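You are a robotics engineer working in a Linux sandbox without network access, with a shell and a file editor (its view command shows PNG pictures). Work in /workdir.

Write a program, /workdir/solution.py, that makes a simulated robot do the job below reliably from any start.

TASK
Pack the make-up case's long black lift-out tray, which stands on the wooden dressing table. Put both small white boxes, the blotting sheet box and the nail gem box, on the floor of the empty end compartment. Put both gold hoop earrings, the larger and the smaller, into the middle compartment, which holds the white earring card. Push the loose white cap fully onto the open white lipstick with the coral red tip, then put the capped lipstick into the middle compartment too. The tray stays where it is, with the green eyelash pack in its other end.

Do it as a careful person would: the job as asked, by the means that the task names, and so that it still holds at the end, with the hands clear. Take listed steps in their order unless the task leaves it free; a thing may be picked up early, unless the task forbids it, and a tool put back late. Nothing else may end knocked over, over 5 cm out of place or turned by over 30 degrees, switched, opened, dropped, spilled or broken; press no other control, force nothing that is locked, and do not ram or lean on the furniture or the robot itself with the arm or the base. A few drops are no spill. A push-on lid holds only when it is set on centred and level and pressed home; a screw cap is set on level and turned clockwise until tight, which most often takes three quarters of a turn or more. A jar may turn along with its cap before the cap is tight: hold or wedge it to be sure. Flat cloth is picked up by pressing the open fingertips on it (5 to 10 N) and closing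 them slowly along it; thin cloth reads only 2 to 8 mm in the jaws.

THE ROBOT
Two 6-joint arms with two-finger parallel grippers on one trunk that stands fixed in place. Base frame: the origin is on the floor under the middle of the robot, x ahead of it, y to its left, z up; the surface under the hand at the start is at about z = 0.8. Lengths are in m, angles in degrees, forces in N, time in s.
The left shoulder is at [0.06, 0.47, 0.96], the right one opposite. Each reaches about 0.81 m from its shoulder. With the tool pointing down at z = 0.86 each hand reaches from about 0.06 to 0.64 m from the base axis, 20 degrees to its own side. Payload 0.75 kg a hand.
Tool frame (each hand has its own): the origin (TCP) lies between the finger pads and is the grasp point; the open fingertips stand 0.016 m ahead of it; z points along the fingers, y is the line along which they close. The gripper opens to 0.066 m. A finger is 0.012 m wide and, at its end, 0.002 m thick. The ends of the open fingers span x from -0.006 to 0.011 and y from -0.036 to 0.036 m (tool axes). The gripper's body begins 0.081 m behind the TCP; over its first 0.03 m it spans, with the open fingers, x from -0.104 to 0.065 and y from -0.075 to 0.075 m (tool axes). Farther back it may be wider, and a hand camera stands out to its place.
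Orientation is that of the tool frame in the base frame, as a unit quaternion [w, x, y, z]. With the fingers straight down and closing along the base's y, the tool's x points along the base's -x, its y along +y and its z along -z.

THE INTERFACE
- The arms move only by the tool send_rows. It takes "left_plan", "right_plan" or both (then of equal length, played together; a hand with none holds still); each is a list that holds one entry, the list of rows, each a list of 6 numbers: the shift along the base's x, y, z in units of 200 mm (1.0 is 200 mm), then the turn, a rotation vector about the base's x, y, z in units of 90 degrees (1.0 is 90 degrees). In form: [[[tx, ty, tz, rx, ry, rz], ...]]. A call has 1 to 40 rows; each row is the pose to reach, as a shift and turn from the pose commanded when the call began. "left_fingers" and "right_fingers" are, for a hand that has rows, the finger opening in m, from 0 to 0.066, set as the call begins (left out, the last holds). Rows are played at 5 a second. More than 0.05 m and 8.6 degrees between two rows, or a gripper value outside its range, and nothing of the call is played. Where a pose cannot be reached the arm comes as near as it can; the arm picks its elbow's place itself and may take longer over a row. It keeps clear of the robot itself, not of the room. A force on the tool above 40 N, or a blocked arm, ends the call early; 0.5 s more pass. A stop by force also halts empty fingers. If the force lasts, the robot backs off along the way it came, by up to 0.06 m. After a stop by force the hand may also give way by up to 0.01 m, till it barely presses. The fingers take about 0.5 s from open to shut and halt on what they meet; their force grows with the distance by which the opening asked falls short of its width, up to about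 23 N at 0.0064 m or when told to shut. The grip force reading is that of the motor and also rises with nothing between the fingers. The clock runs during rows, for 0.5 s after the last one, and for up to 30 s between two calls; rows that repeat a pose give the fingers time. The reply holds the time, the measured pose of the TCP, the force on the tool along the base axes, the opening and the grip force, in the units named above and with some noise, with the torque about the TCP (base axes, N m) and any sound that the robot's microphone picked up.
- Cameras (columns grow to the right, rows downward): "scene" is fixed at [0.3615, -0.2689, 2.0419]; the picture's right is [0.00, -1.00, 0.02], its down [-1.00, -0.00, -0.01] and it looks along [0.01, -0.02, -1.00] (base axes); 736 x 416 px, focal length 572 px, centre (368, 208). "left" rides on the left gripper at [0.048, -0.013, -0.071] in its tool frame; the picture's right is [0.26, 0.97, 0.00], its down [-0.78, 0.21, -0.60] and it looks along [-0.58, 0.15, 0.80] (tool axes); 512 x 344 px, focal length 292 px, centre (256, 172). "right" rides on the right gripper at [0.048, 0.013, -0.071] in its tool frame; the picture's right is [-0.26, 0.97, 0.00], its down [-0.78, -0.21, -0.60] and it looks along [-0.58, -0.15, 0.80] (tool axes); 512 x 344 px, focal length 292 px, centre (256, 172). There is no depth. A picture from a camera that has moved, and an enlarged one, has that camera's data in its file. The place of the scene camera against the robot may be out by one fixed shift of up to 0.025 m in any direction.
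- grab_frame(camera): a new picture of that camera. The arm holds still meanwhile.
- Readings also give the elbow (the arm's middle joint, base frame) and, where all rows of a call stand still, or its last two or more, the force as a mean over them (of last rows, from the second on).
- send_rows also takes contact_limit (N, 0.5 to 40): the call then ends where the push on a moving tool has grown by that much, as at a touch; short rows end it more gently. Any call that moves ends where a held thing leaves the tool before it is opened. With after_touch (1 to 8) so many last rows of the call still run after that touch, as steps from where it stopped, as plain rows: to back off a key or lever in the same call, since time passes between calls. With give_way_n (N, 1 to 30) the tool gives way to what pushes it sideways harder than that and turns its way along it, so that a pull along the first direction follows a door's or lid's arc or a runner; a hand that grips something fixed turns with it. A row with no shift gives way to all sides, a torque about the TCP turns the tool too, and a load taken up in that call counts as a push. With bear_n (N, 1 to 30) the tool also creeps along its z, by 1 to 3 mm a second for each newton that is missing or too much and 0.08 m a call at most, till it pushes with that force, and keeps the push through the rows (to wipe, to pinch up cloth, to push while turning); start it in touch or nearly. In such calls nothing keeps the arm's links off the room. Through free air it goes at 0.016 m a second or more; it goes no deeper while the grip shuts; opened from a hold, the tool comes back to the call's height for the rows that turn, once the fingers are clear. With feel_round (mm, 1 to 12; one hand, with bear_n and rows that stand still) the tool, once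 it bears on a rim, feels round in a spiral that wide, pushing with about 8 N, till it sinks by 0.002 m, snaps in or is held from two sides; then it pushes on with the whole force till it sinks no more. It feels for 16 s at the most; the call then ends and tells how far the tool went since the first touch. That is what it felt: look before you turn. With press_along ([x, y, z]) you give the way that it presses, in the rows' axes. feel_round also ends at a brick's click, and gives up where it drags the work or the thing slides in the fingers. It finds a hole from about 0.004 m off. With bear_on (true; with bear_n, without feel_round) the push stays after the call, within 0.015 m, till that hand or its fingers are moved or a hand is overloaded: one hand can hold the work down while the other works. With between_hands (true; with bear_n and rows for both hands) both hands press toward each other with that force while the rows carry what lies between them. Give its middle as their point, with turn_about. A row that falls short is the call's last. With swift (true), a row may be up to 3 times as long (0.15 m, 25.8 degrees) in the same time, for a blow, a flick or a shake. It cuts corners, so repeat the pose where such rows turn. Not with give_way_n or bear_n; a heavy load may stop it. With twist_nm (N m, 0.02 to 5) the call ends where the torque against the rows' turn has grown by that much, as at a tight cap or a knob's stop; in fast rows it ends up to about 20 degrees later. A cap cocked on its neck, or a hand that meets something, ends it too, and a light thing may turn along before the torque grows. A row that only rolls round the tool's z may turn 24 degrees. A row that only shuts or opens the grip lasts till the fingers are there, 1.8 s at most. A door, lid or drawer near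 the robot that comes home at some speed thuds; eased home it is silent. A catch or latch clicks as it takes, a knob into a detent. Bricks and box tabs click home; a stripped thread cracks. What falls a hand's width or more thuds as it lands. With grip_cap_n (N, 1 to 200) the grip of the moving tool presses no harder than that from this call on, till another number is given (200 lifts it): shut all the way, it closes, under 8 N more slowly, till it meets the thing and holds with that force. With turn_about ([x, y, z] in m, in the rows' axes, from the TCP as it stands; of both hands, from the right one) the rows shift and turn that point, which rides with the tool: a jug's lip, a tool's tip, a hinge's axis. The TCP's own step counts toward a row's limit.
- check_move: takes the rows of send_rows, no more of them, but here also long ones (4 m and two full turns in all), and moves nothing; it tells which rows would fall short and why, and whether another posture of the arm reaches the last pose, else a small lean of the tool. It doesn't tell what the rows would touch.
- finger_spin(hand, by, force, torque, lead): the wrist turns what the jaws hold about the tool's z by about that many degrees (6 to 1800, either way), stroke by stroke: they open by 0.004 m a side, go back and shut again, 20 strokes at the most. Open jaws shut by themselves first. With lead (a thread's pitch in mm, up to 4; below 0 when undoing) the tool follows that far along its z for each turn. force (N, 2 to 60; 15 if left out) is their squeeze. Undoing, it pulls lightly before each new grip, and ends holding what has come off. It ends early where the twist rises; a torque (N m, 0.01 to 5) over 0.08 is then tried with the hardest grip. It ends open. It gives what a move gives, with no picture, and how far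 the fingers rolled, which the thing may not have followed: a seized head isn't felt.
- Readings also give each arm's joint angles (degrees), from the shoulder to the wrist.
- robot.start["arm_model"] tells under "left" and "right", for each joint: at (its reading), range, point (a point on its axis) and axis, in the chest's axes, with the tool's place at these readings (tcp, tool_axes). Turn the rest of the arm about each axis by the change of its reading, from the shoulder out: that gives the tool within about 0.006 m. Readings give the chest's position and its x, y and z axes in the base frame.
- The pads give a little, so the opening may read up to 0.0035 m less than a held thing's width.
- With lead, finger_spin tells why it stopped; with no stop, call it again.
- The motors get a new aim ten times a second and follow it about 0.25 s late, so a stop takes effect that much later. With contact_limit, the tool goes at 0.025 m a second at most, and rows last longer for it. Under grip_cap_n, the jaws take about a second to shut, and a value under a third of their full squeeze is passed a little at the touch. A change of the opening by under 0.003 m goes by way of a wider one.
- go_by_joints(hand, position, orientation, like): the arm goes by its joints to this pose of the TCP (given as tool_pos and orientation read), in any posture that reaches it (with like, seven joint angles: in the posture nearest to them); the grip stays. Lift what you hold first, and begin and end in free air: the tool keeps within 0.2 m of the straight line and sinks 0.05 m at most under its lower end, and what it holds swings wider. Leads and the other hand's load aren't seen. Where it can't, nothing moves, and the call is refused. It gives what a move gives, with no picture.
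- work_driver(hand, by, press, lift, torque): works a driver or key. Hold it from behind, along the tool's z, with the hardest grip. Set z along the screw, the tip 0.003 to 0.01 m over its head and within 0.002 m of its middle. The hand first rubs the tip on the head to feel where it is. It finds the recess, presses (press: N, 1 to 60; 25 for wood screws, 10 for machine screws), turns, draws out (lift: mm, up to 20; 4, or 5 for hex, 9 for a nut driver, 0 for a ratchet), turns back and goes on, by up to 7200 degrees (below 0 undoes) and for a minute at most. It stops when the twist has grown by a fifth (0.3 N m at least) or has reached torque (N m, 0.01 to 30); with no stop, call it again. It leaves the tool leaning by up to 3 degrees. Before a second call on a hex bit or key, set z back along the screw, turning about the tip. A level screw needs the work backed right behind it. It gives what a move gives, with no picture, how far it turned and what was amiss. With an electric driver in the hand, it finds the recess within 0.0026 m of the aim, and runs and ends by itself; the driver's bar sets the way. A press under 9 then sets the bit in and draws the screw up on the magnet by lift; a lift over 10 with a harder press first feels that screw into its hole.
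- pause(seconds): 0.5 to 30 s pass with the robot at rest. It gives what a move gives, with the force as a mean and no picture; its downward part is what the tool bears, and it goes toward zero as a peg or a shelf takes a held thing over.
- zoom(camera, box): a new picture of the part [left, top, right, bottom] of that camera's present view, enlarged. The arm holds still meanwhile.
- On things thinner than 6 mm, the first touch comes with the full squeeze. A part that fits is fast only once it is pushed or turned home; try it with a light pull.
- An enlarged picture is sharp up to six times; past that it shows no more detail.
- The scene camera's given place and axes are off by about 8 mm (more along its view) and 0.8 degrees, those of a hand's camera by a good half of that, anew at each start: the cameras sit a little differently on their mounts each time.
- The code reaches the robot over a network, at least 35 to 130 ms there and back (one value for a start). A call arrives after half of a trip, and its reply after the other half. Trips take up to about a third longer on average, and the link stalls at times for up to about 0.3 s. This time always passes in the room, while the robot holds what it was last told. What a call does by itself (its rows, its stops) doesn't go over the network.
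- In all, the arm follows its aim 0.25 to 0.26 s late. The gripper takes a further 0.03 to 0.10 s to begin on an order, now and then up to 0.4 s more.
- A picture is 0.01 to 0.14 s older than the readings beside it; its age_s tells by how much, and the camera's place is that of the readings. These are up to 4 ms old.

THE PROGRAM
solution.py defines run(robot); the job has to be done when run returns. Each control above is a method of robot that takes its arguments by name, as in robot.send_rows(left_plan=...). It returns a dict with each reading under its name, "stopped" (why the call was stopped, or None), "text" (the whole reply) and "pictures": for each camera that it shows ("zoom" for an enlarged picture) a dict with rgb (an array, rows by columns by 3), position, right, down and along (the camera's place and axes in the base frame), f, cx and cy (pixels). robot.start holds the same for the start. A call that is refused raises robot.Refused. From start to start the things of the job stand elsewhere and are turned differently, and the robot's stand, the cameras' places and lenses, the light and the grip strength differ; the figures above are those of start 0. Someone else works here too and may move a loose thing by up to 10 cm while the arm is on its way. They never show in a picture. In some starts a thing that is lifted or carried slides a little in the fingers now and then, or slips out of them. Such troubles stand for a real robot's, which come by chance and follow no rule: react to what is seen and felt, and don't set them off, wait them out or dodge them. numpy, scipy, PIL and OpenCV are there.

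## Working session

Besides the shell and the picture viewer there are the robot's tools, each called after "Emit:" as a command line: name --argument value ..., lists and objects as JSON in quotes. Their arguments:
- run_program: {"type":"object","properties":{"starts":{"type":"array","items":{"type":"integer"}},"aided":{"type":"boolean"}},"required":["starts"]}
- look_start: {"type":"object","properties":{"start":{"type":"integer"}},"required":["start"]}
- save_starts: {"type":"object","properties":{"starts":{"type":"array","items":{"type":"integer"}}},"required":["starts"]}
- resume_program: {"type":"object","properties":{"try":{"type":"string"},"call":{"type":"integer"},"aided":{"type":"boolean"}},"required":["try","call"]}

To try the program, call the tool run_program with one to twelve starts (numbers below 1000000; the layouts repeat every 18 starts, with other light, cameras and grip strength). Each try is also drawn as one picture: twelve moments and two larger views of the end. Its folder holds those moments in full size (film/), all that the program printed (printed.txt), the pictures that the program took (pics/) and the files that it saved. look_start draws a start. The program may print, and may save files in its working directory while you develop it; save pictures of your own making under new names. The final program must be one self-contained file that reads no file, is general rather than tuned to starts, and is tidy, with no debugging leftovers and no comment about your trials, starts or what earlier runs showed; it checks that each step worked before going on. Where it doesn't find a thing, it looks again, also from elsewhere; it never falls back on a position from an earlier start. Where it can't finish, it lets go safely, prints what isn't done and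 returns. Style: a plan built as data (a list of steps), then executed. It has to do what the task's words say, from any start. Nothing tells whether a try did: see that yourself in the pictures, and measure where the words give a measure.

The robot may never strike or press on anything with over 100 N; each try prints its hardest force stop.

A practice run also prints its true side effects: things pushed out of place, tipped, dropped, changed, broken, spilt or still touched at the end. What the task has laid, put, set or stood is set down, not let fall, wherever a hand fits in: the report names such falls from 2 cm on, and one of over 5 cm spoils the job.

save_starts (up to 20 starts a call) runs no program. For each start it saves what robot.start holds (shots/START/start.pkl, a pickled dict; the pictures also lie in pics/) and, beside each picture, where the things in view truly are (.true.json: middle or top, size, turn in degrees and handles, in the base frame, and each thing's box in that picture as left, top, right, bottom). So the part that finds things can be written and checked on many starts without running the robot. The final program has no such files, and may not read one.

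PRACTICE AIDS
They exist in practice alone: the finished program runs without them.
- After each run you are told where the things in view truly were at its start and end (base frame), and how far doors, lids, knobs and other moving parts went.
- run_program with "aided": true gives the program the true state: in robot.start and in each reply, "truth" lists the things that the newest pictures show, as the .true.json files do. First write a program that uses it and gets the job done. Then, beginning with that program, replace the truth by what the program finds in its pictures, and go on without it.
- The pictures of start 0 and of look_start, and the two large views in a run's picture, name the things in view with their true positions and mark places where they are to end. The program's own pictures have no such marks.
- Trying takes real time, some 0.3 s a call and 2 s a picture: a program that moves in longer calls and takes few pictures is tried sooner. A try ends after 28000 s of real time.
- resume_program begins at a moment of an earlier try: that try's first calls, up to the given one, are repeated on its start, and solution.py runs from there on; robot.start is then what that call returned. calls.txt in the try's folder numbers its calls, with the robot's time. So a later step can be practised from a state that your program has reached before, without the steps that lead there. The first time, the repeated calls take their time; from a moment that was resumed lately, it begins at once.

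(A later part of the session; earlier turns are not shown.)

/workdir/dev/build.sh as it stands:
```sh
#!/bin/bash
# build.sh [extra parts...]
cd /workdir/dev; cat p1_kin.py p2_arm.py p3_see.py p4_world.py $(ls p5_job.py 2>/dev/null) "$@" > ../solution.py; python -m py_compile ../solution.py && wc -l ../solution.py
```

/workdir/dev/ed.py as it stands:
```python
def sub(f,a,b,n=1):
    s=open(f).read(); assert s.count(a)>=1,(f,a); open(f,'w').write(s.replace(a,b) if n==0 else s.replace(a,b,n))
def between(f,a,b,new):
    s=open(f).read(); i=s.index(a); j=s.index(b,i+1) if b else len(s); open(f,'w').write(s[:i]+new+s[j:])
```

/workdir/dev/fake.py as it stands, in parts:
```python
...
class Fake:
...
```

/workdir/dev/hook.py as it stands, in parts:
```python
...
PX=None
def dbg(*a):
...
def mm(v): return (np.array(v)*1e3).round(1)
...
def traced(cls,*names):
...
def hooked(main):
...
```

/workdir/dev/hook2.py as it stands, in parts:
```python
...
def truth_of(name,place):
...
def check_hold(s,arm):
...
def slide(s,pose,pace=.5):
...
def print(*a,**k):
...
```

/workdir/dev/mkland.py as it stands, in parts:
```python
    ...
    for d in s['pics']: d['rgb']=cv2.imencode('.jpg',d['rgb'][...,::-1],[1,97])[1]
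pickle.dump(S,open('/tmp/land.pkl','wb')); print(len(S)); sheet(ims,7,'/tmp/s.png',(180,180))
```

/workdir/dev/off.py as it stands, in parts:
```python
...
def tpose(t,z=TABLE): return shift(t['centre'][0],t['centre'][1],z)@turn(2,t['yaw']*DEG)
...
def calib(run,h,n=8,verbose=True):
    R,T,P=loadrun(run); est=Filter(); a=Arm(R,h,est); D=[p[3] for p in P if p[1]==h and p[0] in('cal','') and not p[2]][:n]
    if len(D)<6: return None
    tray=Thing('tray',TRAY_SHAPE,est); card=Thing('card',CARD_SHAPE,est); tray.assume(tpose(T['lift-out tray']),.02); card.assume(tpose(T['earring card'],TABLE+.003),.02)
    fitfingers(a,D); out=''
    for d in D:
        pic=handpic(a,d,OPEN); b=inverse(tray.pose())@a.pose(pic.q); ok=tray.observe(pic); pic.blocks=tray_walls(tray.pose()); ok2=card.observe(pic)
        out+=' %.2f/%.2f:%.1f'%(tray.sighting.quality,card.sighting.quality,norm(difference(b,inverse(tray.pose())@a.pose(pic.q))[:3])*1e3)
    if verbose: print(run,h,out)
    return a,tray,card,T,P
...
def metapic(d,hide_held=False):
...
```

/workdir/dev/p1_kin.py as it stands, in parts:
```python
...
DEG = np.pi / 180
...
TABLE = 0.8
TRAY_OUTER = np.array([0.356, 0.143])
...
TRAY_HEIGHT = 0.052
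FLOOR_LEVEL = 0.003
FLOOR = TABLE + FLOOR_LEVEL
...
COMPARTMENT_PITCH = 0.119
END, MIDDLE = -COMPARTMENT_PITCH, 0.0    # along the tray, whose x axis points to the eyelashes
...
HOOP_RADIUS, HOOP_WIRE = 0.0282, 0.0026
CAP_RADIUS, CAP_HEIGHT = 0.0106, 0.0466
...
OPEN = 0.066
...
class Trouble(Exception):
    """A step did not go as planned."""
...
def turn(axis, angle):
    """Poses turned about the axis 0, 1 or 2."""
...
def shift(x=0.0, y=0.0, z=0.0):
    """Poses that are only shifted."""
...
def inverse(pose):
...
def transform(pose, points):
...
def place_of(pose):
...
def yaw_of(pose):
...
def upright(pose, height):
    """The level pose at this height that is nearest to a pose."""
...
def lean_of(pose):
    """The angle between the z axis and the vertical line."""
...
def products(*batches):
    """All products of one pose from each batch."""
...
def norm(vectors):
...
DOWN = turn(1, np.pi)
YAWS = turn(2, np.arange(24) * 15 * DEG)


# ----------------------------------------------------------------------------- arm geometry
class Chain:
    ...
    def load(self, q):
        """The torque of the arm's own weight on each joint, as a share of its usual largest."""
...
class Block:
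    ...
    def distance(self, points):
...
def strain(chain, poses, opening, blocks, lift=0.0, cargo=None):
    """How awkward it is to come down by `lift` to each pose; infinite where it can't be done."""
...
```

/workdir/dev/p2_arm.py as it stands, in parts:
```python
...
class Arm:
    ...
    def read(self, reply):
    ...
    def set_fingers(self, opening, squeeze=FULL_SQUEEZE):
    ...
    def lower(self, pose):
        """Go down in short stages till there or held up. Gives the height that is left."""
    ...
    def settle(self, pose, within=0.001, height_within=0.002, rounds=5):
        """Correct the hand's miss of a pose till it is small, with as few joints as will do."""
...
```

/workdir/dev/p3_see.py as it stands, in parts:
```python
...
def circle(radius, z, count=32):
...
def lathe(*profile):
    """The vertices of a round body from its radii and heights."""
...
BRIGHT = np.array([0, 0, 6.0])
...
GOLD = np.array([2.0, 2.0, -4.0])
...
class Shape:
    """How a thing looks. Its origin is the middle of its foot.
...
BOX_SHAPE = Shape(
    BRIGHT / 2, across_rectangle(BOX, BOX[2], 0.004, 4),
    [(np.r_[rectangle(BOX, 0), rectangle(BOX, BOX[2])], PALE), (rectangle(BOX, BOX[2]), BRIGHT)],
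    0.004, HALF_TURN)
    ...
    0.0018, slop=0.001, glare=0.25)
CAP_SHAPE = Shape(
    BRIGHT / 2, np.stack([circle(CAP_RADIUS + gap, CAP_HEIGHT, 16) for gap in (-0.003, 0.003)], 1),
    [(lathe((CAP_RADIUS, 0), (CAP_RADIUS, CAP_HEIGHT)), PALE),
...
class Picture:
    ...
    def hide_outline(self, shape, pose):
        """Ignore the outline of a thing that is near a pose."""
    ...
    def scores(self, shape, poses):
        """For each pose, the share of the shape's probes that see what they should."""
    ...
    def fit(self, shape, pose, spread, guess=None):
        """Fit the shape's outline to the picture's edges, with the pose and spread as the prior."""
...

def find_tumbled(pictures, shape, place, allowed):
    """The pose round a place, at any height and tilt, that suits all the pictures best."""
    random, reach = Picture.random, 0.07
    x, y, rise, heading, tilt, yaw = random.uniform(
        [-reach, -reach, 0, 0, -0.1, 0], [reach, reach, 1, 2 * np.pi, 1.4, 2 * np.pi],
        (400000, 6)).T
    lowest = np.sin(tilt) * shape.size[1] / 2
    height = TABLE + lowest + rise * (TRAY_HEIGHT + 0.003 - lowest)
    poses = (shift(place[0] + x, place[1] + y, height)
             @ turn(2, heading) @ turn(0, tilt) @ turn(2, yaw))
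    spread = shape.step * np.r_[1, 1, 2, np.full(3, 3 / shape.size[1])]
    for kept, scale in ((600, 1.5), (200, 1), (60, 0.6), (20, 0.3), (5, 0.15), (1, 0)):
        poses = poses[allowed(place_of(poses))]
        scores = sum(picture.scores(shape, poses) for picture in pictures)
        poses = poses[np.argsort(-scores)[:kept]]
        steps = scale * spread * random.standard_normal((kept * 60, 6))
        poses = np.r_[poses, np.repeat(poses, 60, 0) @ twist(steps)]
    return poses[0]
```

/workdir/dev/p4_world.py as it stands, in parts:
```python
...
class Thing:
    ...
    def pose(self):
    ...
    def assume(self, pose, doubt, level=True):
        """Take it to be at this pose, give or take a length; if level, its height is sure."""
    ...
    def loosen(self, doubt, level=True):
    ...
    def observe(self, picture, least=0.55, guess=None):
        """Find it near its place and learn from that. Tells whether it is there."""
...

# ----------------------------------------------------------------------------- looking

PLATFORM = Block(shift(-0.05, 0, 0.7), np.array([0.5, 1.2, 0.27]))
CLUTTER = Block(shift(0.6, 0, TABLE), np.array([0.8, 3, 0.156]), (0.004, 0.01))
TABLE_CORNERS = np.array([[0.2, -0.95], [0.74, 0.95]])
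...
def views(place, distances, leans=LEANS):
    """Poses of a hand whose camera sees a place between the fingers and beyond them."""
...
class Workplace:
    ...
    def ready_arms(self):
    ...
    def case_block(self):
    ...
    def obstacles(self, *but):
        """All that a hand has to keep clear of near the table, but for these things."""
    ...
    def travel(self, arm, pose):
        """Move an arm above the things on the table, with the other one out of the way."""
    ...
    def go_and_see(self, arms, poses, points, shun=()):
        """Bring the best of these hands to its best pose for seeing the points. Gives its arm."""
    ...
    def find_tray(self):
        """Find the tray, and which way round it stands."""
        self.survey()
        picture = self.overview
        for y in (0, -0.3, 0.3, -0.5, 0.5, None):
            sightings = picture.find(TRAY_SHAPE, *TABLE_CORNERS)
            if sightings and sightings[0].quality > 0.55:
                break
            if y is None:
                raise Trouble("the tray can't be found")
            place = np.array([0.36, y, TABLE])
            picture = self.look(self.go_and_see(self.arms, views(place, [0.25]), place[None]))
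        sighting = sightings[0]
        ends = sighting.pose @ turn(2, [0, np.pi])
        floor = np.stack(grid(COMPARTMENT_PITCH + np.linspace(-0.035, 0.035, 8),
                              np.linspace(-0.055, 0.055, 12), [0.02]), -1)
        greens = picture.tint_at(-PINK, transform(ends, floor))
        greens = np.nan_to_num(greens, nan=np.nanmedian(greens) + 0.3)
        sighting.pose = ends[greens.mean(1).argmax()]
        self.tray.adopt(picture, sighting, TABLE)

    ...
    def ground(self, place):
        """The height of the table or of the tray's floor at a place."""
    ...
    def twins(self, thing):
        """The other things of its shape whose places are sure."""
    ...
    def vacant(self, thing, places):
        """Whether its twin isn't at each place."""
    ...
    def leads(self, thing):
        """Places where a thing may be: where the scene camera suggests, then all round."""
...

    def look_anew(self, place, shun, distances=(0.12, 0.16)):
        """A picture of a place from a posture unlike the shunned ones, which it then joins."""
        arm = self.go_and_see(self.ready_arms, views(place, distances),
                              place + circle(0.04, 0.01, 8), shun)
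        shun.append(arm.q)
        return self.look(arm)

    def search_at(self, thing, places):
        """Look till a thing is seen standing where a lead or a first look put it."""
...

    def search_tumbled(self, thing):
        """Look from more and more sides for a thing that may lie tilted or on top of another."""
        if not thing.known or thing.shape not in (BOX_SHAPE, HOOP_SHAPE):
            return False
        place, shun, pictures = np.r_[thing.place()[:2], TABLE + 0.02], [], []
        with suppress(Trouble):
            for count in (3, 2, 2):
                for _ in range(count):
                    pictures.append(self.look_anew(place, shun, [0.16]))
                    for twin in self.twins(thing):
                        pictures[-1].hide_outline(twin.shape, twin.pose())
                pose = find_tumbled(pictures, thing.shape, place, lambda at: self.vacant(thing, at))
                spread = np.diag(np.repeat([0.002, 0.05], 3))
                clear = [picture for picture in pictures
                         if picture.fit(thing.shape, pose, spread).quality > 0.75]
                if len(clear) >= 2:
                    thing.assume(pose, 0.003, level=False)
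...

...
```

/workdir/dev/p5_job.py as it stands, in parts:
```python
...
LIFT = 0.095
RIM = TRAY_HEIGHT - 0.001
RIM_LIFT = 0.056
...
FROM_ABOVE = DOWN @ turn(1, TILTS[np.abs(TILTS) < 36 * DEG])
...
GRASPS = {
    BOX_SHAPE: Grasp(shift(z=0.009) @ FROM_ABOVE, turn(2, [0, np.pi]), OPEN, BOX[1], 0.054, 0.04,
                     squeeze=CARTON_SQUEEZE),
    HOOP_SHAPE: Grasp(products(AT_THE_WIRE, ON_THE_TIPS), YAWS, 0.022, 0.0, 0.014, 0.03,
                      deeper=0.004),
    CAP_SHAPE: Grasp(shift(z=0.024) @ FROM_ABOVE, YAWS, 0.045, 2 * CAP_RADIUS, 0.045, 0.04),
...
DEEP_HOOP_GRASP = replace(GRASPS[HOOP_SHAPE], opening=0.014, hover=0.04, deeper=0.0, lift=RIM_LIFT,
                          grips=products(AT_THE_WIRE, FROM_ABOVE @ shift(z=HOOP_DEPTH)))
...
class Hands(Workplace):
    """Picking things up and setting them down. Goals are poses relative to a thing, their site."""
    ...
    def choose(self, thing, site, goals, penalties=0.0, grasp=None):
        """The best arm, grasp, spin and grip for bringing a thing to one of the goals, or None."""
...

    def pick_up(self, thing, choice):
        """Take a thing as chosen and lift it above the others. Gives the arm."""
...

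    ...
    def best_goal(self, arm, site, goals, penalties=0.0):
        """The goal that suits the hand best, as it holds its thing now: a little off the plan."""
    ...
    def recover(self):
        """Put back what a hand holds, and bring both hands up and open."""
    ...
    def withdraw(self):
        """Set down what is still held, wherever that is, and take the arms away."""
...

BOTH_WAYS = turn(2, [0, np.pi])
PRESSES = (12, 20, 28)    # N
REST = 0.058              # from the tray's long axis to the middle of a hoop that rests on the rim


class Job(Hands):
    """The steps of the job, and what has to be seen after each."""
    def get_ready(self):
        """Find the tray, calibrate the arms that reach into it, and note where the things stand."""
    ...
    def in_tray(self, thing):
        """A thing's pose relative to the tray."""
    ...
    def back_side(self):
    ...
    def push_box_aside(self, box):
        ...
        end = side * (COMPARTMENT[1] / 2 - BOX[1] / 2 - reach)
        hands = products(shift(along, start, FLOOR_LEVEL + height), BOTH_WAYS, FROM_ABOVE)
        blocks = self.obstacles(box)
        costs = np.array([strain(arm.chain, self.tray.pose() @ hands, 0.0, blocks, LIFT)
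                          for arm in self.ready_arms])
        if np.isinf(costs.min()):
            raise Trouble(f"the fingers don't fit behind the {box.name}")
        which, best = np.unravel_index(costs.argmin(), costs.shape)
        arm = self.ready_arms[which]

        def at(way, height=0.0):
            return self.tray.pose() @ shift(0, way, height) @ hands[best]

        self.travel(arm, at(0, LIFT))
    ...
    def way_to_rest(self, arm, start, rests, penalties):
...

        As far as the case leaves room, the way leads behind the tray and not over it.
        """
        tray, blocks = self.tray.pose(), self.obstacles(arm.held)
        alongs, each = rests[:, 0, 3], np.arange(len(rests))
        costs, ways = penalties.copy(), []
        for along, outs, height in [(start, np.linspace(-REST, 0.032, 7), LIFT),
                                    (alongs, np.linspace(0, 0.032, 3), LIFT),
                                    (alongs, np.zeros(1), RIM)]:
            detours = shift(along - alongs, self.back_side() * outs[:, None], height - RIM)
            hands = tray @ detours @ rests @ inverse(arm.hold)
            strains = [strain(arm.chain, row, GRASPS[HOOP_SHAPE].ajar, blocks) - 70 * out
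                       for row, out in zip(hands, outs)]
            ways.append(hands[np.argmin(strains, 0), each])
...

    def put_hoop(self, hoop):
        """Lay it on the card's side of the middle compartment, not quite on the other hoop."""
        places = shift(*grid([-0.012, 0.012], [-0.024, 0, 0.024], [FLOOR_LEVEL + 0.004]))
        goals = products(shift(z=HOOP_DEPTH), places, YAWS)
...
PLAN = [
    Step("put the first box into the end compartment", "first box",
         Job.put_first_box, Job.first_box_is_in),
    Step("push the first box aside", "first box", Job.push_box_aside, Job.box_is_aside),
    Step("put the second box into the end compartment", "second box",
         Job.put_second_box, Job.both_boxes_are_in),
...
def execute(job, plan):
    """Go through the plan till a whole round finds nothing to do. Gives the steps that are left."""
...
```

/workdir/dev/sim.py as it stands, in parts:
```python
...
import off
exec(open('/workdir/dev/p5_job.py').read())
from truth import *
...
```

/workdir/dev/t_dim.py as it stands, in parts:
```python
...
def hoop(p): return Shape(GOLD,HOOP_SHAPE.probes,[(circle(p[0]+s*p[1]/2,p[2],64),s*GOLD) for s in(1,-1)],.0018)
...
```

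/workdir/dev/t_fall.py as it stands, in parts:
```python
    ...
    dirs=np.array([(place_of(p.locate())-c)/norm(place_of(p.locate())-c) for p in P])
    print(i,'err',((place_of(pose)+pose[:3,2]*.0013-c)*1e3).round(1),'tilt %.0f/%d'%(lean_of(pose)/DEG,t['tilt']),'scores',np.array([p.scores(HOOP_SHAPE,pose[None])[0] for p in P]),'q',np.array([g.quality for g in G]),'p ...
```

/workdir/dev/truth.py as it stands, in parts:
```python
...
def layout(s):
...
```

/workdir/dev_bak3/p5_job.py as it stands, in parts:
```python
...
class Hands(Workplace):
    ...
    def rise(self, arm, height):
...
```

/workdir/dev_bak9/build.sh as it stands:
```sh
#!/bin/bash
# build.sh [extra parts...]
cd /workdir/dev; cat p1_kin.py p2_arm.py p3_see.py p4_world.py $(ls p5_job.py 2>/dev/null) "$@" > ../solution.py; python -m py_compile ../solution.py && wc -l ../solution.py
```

View /tmp/s.png

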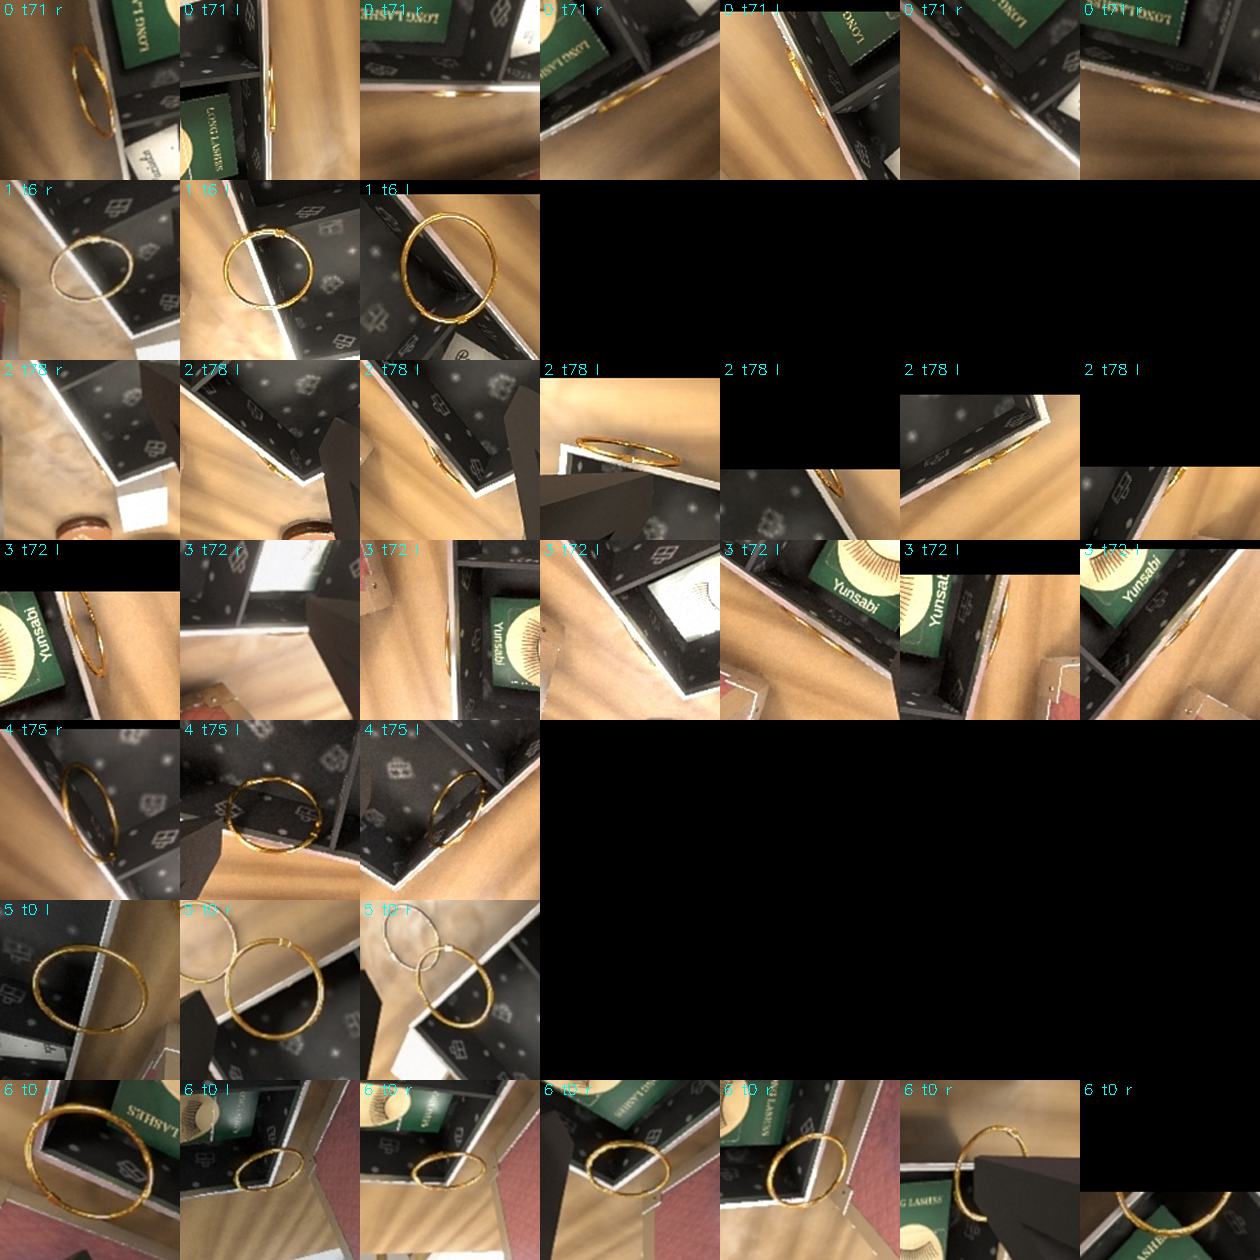

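```bash
cd /workdir/dev; cat > /tmp/e1.py <<'E'
from ed import sub
sub('p3_see.py','''CAP_SHAPE = Shape(
    BRIGHT / 2, np.stack([circle(CAP_RADIUS + gap''','''EDGE_ON_HOOP = replace(
    HOOP_SHAPE, probes=np.stack([circle(HOOP_RADIUS, HOOP_WIRE / 2 + gap, 24)
                                 for gap in (0, -0.003, 0.003)], 1),
    solids=[(lathe((HOOP_RADIUS, 0), (HOOP_RADIUS + HOOP_WIRE / 2, HOOP_WIRE / 2),
                   (HOOP_RADIUS, HOOP_WIRE)), 1.3 * GOLD)])
CAP_SHAPE = Shape(
    BRIGHT / 2, np.stack([circle(CAP_RADIUS + gap''')
sub('p4_world.py','''

# ----------------------------------------------------------------------------- looking
''','''

def leaning_hoops(tray):
    """The poses of a hoop that stands on the table and leans on the outside of the tray's rim."""
    tilts = np.arange(66, 87) * DEG
    stands = (shift(TRAY_HEIGHT / np.tan(tilts), 0, HOOP_WIRE / 2) @ turn(1, tilts)
              @ shift(-HOOP_RADIUS))
    sides = [shift(TRAY_OUTER[side % 2] / 2, np.arange(-0.5, 0.5, 0.005) * TRAY_OUTER[1 - side % 2])
             for side in range(4)]
    return products(tray, np.concatenate([turn(2, side * 90 * DEG) @ sides[side]
                                          for side in range(4)]), stands)


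# ----------------------------------------------------------------------------- looking
''')
E
PYTHONPATH=. python /tmp/e1.py; cat > t_lean.py <<'E'
from off import *
S=pickle.load(open('/tmp/land.pkl','rb')); ims=[]
for i,s in enumerate(S):
    P=[]
    for d in s['pics']:
        d=dict(d); d['rgb']=cv2.imdecode(d['rgb'],1)[...,::-1]; P.append(metapic(d))
    m=d['meta']; t=s['truth']; c=np.array(t['centre']); c[:2]+=place_of(m['things']['tray'])[:2]-np.array(m['truth']['lift-out tray']['centre'][:2])
    poses=leaning_hoops(m['things']['tray']); poses=poses[norm(place_of(poses)-c)<.11]
    sc=np.array([p.scores(EDGE_ON_HOOP,poses) for p in P]); b=sc.sum(0).argmax(); pose=poses[b]
    G=[p.fit(EDGE_ON_HOOP,pose,np.diag(np.repeat([0.002, 0.05], 3))) for p in P]
    print(i,'err',((place_of(pose)+pose[:3,2]*.0013-c)*1e3).round(1),'tilt %.0f/%d'%(lean_of(pose)/DEG,t['tilt']),'scores',sc[:,b],'q',np.array([g.quality for g in G]),'view',np.array([g.in_view for g in G]),flush=True)
E
python t_lean.py
```

```text
0 err [ 2.4  0.1 -2.1] tilt 68/71 scores [ 0.08  0.21 -0.05  0.25  0.29  0.15  0.11] q [0.98 0.91 0.73 1.09 0.89 0.81 1.05] view [1.   0.54 1.   1.   1.   1.   1.  ]
1 err [ 24.4  94.  -23.5] tilt 86/6 scores [-0.04 -0.05  0.  ] q [0.   0.12 0.  ] view [0.52 0.57 0.  ]
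2 err [-1.  -1.6  0.3] tilt 80/78 scores [-0.21 -0.01  0.02  0.61  0.16 -0.04  0.03] q [0.09 0.23 0.42 1.17 0.69 0.71 0.17] view [0.53 0.34 0.4  0.92 0.28 0.51 0.16]
3 err [-1.3  3.3  0.5] tilt 72/72 scores [ 0.39 -0.03 -0.1  -0.15  0.16  0.01  0.02] q [1.21 0.   0.44 0.06 0.95 0.45 0.38] view [0.79 0.34 0.51 0.49 1.   0.47 0.46]
4 err [-85.1 -70.7  -4.4] tilt 66/75 scores [ 0.   -0.01  0.  ] q [0. 0. 0.] view [0.   0.14 0.  ]
5 err [-16.2  67.4 -23.6] tilt 82/0 scores [0.   0.   0.07] q [0.   0.12 0.01] view [0.   0.07 0.53]
6 err [ -6.4 -33.8 -23.8] tilt 78/0 scores [ 0.15 -0.08 -0.04 -0.02 -0.04  0.03  0.  ] q [0.75 0.36 0.18 0.33 0.19 0.11 0.  ] view [0.65 0.41 0.43 0.43 0.45 0.23 0.  ]
```

```bash
cd /workdir/dev; cat > /tmp/e2.py <<'E'
from ed import sub
sub('p3_see.py','[reach, reach, 1, 2 * np.pi, 1.4, 2 * np.pi]','[reach, reach, 1, 2 * np.pi, 1.45, 2 * np.pi]')
sub('p4_world.py','''    sides = [shift(TRAY_OUTER[side % 2] / 2, np.arange(-0.5, 0.5, 0.005) * TRAY_OUTER[1 - side % 2])
             for side in range(4)]
    return products(tray, np.concatenate([turn(2, side * 90 * DEG) @ sides[side]
                                          for side in range(4)]), stands)
''','''    sides = [turn(2, yaw) @ shift(out, np.arange(-along, along, 0.002))
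             for yaw, (out, along) in ((0, TRAY_OUTER / 2), (90 * DEG, TRAY_OUTER[::-1] / 2))]
    return products(tray, BOTH_WAYS, np.concatenate(sides), stands)
''')
sub('p1_kin.py','YAWS = turn(2, np.arange(24) * 15 * DEG)\n','YAWS = turn(2, np.arange(24) * 15 * DEG)\nBOTH_WAYS = turn(2, [0, np.pi])\n')
sub('p5_job.py','BOTH_WAYS = turn(2, [0, np.pi])\n','')
sub('p5_job.py','@ FROM_ABOVE, turn(2, [0, np.pi]), OPEN','@ FROM_ABOVE, BOTH_WAYS, OPEN')
sub('p4_world.py','sighting.pose @ turn(2, [0, np.pi])','sighting.pose @ BOTH_WAYS')
sub('p3_see.py','''def find_tumbled(''','''def clear_views(pictures, shape, pose):
    """The pictures that plainly show a shape at a pose."""
    spread = np.diag(np.repeat([0.002, 0.05], 3))
    return [picture for picture in pictures if picture.fit(shape, pose, spread).quality > 0.75]


def find_tumbled(''')
sub('p4_world.py','''    def look_anew(self, place, shun, distances=(0.12, 0.16)):
        """A picture of a place from a posture unlike the shunned ones, which it then joins."""
        arm = self.go_and_see(self.ready_arms, views(place, distances),
                              place + circle(0.04, 0.01, 8), shun)
''','''    def look_anew(self, place, shun, distances=(0.12, 0.16), round_it=circle(0.04, 0.01, 8)):
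        """A picture of a place from a posture unlike the shunned ones, which it then joins."""
        arm = self.go_and_see(self.ready_arms, views(place, distances), place + round_it, shun)
''')
a=open('p4_world.py').read(); i=a.index('    def search_tumbled(')
open('p4_world.py','w').write(a[:i]+'''    def search_tumbled(self, thing, place=None):
        """Look from more and more sides for a thing that may lie tilted or on top of another."""
        if not thing.known or thing.shape not in (BOX_SHAPE, HOOP_SHAPE):
            return False
        place = np.r_[(thing.place() if place is None else place)[:2], TABLE + 0.02]
        shun, pictures = [], []
        with suppress(Trouble):
            for count in (3, 2, 2):
                for _ in range(count):
                    pictures.append(self.look_anew(place, shun, [0.16]))
                    for twin in self.twins(thing):
                        pictures[-1].hide_outline(twin.shape, twin.pose())
                pose = find_tumbled(pictures, thing.shape, place, lambda at: self.vacant(thing, at))
                if len(clear := clear_views(pictures, thing.shape, pose)) >= 2:
                    thing.assume(pose, 0.003, level=False)
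                    return any([thing.observe(picture, guess=pose) for picture in clear])
        return False

    def search_leaning(self, thing):
        """Look from beyond the rim for a hoop that leans on the tray, whose wall may hide it."""
        poses = leaning_hoops(self.tray.pose())
        poses = poses[norm(place_of(poses) - thing.place()) < 0.11]
        if thing.shape is not HOOP_SHAPE or not len(poses):
            return False
        feet, shun, pictures = place_of(poses[::10] @ shift(HOOP_RADIUS)), [], []
        place = feet.mean(0) + [0, 0, HOOP_RADIUS]
        with suppress(Trouble):
            for _ in range(5):
                pictures.append(self.look_anew(place, shun, [0.14, 0.18], feet - place))
                pose = poses[np.argmax(sum(one.scores(EDGE_ON_HOOP, poses) for one in pictures))]
                if len(clear_views(pictures, EDGE_ON_HOOP, pose)) >= 2:
                    thing.assume(pose, 0.003, level=False)
                    return True
        return False

    def search_table(self, thing):
        return self.search_at(thing, self.leads(thing))

    def search_tray(self, thing):
        places = place_of(self.tray.pose() @ shift([END, MIDDLE, -END]))
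        return any(self.search_tumbled(thing, place)
                   for place in places[np.argsort(norm(places - thing.place()))])

    def search(self, thing):
        """Find a thing with the hands' cameras, first where it was and then everywhere."""
        ways = [self.search_level, self.search_tumbled, self.search_table]
        if thing.fallen:
            ways = [self.search_tumbled, self.search_leaning, self.search_level, self.search_table,
                    self.search_tray]
        if not any(way(thing) for way in ways):
            raise Trouble(f"the {thing.name} can't be found")
''')
sub('p5_job.py','''        hands = products(shift(along, start, FLOOR_LEVEL + height), BOTH_WAYS, FROM_ABOVE)
        blocks = self.obstacles(box)
        costs = np.array([strain(arm.chain, self.tray.pose() @ hands, 0.0, blocks, LIFT)
                          for arm in self.ready_arms])
        if np.isinf(costs.min()):
            raise Trouble(f"the fingers don't fit behind the {box.name}")
        which, best = np.unravel_index(costs.argmin(), costs.shape)
        arm = self.ready_arms[which]

        def at(way, height=0.0):
            return self.tray.pose() @ shift(0, way, height) @ hands[best]
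''','''        behind = shift(along, start, FLOOR_LEVEL + height)
        arm, slant = self.choose_pusher(box, [self.tray.pose() @ behind], LIFT)

        def at(way, height=0.0):
            return self.tray.pose() @ shift(0, way, height) @ behind @ slant
''')
sub('p5_job.py','''    def pick_up(self, thing, choice):''','''    def choose_pusher(self, thing, frames, lift):
        """The best arm for pushing a thing, and the slant of its shut fingers in the frames."""
        slants, blocks = products(BOTH_WAYS, FROM_ABOVE), self.obstacles(thing)
        costs = np.array([sum(strain(arm.chain, frame @ slants, 0.0, blocks, lift)
                              for frame in frames) for arm in self.ready_arms])
        if np.isinf(costs.min()):
            raise Trouble(f"the fingers don't fit behind the {thing.name}")
        which, best = np.unravel_index(costs.argmin(), costs.shape)
        return self.ready_arms[which], slants[best]

    def pick_up(self, thing, choice):''')
sub('p5_job.py','''    def put_hoop(self, hoop):
        """Lay it on the card's side of the middle compartment, not quite on the other hoop."""
''','''    def lay_down(self, hoop):
        """Tip a hoop that stands against a wall away from it, by the top that shows above it."""
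        wire = transform(hoop.pose(), circle(HOOP_RADIUS, HOOP_WIRE / 2, 180))
        top, foot = wire[wire[:, 2].argmax()], wire[wire[:, 2].argmin()]
        height = max(top[2] - 0.004, TABLE + TRAY_HEIGHT + 0.002)
        away = turn(2, np.arctan2(*(foot - top)[1::-1]))
        start = shift(*top[:2], height) @ away @ shift(-0.012)
        end = shift(*foot[:2], height) @ away @ shift(0.004)
        arm, slant = self.choose_pusher(hoop, [start, end], RIM_LIFT)
        self.travel(arm, shift(z=RIM_LIFT) @ start @ slant)
        arm.set_fingers(0)
        arm.lower(start @ slant)
        arm.settle(start @ slant, 0.0015, 0.0008)
        arm.slide(end @ slant, 0.1)
        hoop.assume(upright(end @ shift(HOOP_RADIUS), self.ground(foot)), 0.01)
        self.tray.loosen(0.001)
        arm.rise(RIM_LIFT)
        arm.set_fingers(OPEN)

    def put_hoop(self, hoop):
        """Lay it on the card's side of the middle compartment, not quite on the other hoop."""
        if lean_of(hoop.pose()) > STEEP:
            self.lay_down(hoop)
            self.search(hoop)
''')
sub('p5_job.py','''REST = 0.058              # from the tray's long axis to the middle of a hoop that rests on the rim
''','''REST = 0.058              # from the tray's long axis to the middle of a hoop that rests on the rim
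CLEAR = 0.049             # and from there on to that of a hoop which is clear of the back wall
STEEP = 58 * DEG          # a hoop that leans more than this can't be gripped
''')
sub('p5_job.py','''        As far as the case leaves room, the way leads behind the tray and not over it.
        """
        tray, blocks = self.tray.pose(), self.obstacles(arm.held)
''','''        Where the case leaves room, the way leads behind the tray and not over it.
        """
        tray, blocks = self.tray.pose(), self.obstacles(arm.held)
        cargo = transform(arm.hold, HOOP_SHAPE.vertices)
''')
sub('p5_job.py','''[(start, np.linspace(-REST, 0.032, 7), LIFT),
                                    (alongs, np.linspace(0, 0.032, 3), LIFT),
                                    (alongs, np.zeros(1), RIM)]:''','''[(start, np.r_[np.linspace(-REST, 0, 5), CLEAR], LIFT),
                                    (alongs, np.r_[0, CLEAR], LIFT), (alongs, np.zeros(1), RIM)]:''')
sub('p5_job.py','''            strains = [strain(arm.chain, row, GRASPS[HOOP_SHAPE].ajar, blocks) - 70 * out
                       for row, out in zip(hands, outs)]''','''            strains = [strain(arm.chain, row, GRASPS[HOOP_SHAPE].ajar, blocks, 0,
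                              cargo if out > 0 else None) - 60 * out
                       for row, out in zip(hands, outs)]''')
E
PYTHONPATH=. python /tmp/e2.py; python t_lean.py | cut -c1-60
cat > t_beh.py <<'E'
from off import *
exec(open('/workdir/dev/p5_job.py').read())
from truth import *
from fake import Fake
for s in eval(sys.argv[1]):
    T=layout(s); j=Job(Fake(s)); tray=tpose(T['lift-out tray']); j.case=tpose(T['case'])@shift(z=.2275); j.tray.assume(tray,.001); j.card.assume(tpose(T.get('earring card',T['lift-out tray']),FLOOR),.001)
    for a in j.arms: a.calibrated=True
    h=j.things['first hoop']; sd=j.back_side(); rests=products(shift(np.array([-1,1])*COMPARTMENT_PITCH/2,sd*REST,RIM),YAWS); out=[]
    for al in(-.15,-.09,.09,.15):
        gap=j.case_block().distance(transform(tray,np.array([[al,sd*.0715,.05]])))[0]; o='%3.0f:'%(gap*1e3)
        for d in(.036,.048):
            h.assume(tray@shift(al,sd*(.0715+d)),.001); o+='-' if gap<d+.03 else 'N' if j.choose(h,j.tray,rests,50*abs(rests[:,0,3]-al)) is None else 'Y'
        away=tray@shift(al,sd*.0705,.054)@turn(2,sd*90*DEG)
        try: a,sl=j.choose_pusher(h,[away@shift(-.012),away@shift(.02)],RIM_LIFT); o+=' push%2.0f'%(lean_of(sl)/DEG)
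        except Trouble: o+=' push--'
        out.append(o)
    print(s,' | '.join(out),flush=True)
E
(python t_beh.py 'range(9)' > /tmp/b1 & python t_beh.py 'range(9,18)' > /tmp/b2; wait); cat /tmp/b1 /tmp/b2
```

```text
0 err [ 2.5  0.4 -2.1] tilt 68/71 scores [ 0.07  0.2  -0.05 
1 err [ 24.2  94.  -23.5] tilt 86/6 scores [-0.04 -0.05  0. 
2 err [-0.9 -1.4  0.3] tilt 80/78 scores [-0.21 -0.01  0.02 
3 err [-1.2  3.6  0.5] tilt 72/72 scores [ 0.35 -0.04 -0.1  
4 err [24.6  0.6 -4.4] tilt 66/75 scores [-0.09  0.13 -0.01]
5 err [-15.6  67.4 -23.6] tilt 82/0 scores [ 0.   -0.    0.0
6 err [ -6.5 -33.8 -23.8] tilt 78/0 scores [ 0.15 -0.08 -0.0
0 111:YY push10 | 117:YY push20 | 149:YY push 5 | 187:YY push 5
1  76:Y- push20 |  62:-- push30 |  90:YY push15 | 100:YY push10
2  82:YY push20 |  80:NY push20 | 126:YY push 5 | 142:YY push 5
3 142:YY push 5 | 125:YY push20 |  76:N- push20 |  88:YY push15
4 115:YY push10 |  70:Y- push25 |  37:-- push35 |  28:-- push--
5 111:YY push10 |  69:Y- push25 |  61:-- push30 |  61:-- push25
6 123:YY push 5 | 108:YY push10 |  66:N- push25 |  87:YY push10
7 127:YY push10 | 128:YY push20 | 139:YY push15 | 170:YY push 5
8 111:YY push20 |  69:Y- push30 |  60:-- push30 |  60:-- push25
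9  95:YY push15 |  94:YY push15 |  91:YY push15 | 103:YY push10
10  58:-- push30 |  64:-- push30 | 123:YY push 5 | 142:YY push 5
11  61:-- push30 |  58:-- push30 |  96:YY push15 | 108:YY push10
12  97:YY push15 |  87:YY push25 | 100:YY push10 | 104:YY push10
13 157:YY push 5 | 123:YY push20 | 115:YY push 5 | 116:YY push 5
14 102:YY push10 |  89:YY push15 |  89:YY push15 |  89:YY push15
15 173:YY push 5 | 127:YY push 5 | 114:YY push 5 | 127:YY push 5
16 135:YY push 5 | 136:YY push 5 | 140:YY push 5 | 160:YY push 5
17  71:Y- push25 |  53:-- push30 |  56:-- push30 |  57:-- push25
```

```bash
cd /workdir/dev; cat > x_lean.py <<'E'

_pu=Hands.pick_up; DROPS=Counter(); RNG=None
def tname_(t): return 'hoop%d'%round(t['size'][0]*1000)
def landed(job,key):
    t=PX.T[key]; tr=PX.T['lift-out tray']; T=shift(*tr['centre'][:2],TABLE)@turn(2,yaw_of(job.tray.pose())); p=transform(inverse(T),np.array([t['centre']]))[0]*[1,job.back_side(),1]
    return mm(p),'tilt',t['tilt'],'tray',tr['centre'][:2],tr['yaw']
KEY={}
def pick_up(job,thing,choice):
    global RNG
    arm=_pu(job,thing,choice); st=job.robot.start
    if RNG is None: RNG=np.random.default_rng(int(abs(st['left_tool_pos'][0])*1e4)+int(abs(st['right_contact_force'][0])*10)+7)
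    if thing.shape is HOOP_SHAPE and DROPS[thing.name]<2 and choice[1] is not DEEP_HOOP_GRASP:
        DROPS[thing.name]+=1; KEY.setdefault(thing.name,tname_(truth_of(thing.name,thing.place())))
        for _ in range(60):
            across=RNG.uniform(.078,.093) if RNG.random()<.7 else RNG.uniform(.045,.062)
            goals=shift(RNG.uniform(-.16,.16),job.back_side()*across,.09)@YAWS
            if across>.07 and job.case_block().distance(place_of(job.tray.pose()@goals[0]))+across-.0715<.085: continue
            try: g=job.best_goal(arm,job.tray,goals); break
            except Trouble: pass
        else: return arm
        job.travel(arm,shift(z=.005)@job.tray.pose()@g@inverse(arm.hold))
        arm.set_fingers(.01); arm.set_fingers(0); dbg('DROPPED',KEY[thing.name],mm(place_of(g))*[1,job.back_side(),1]); job.check_hold(arm)
    return arm
Hands.pick_up=pick_up
def told(name):
    f=getattr(Workplace,name)
    def w(job,thing,*a):
        r=f(job,thing,*a)
        if thing.fallen and thing.name in KEY: dbg('LANDED',KEY[thing.name],name,r,mm(place_of(job.in_tray(thing)))*[1,job.back_side(),1],'%.0f'%(lean_of(thing.pose())/DEG),'true',*landed(job,KEY[thing.name]))
        return r
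    setattr(Workplace,name,w)
for n in('search_tumbled','search_leaning','search_level','search_table'): told(n)
traced(Job,'lay_down')
def experiment(robot):
    job=Job(robot); job.get_ready()
    left=execute(job,PLAN[3:5]); job.recover(); job.withdraw(); print('left',len(left))
TRIES=6
run=hooked(experiment)
E
./build.sh hook.py hook2.py x_lean.py
```

```text
2200 ../solution.py
```

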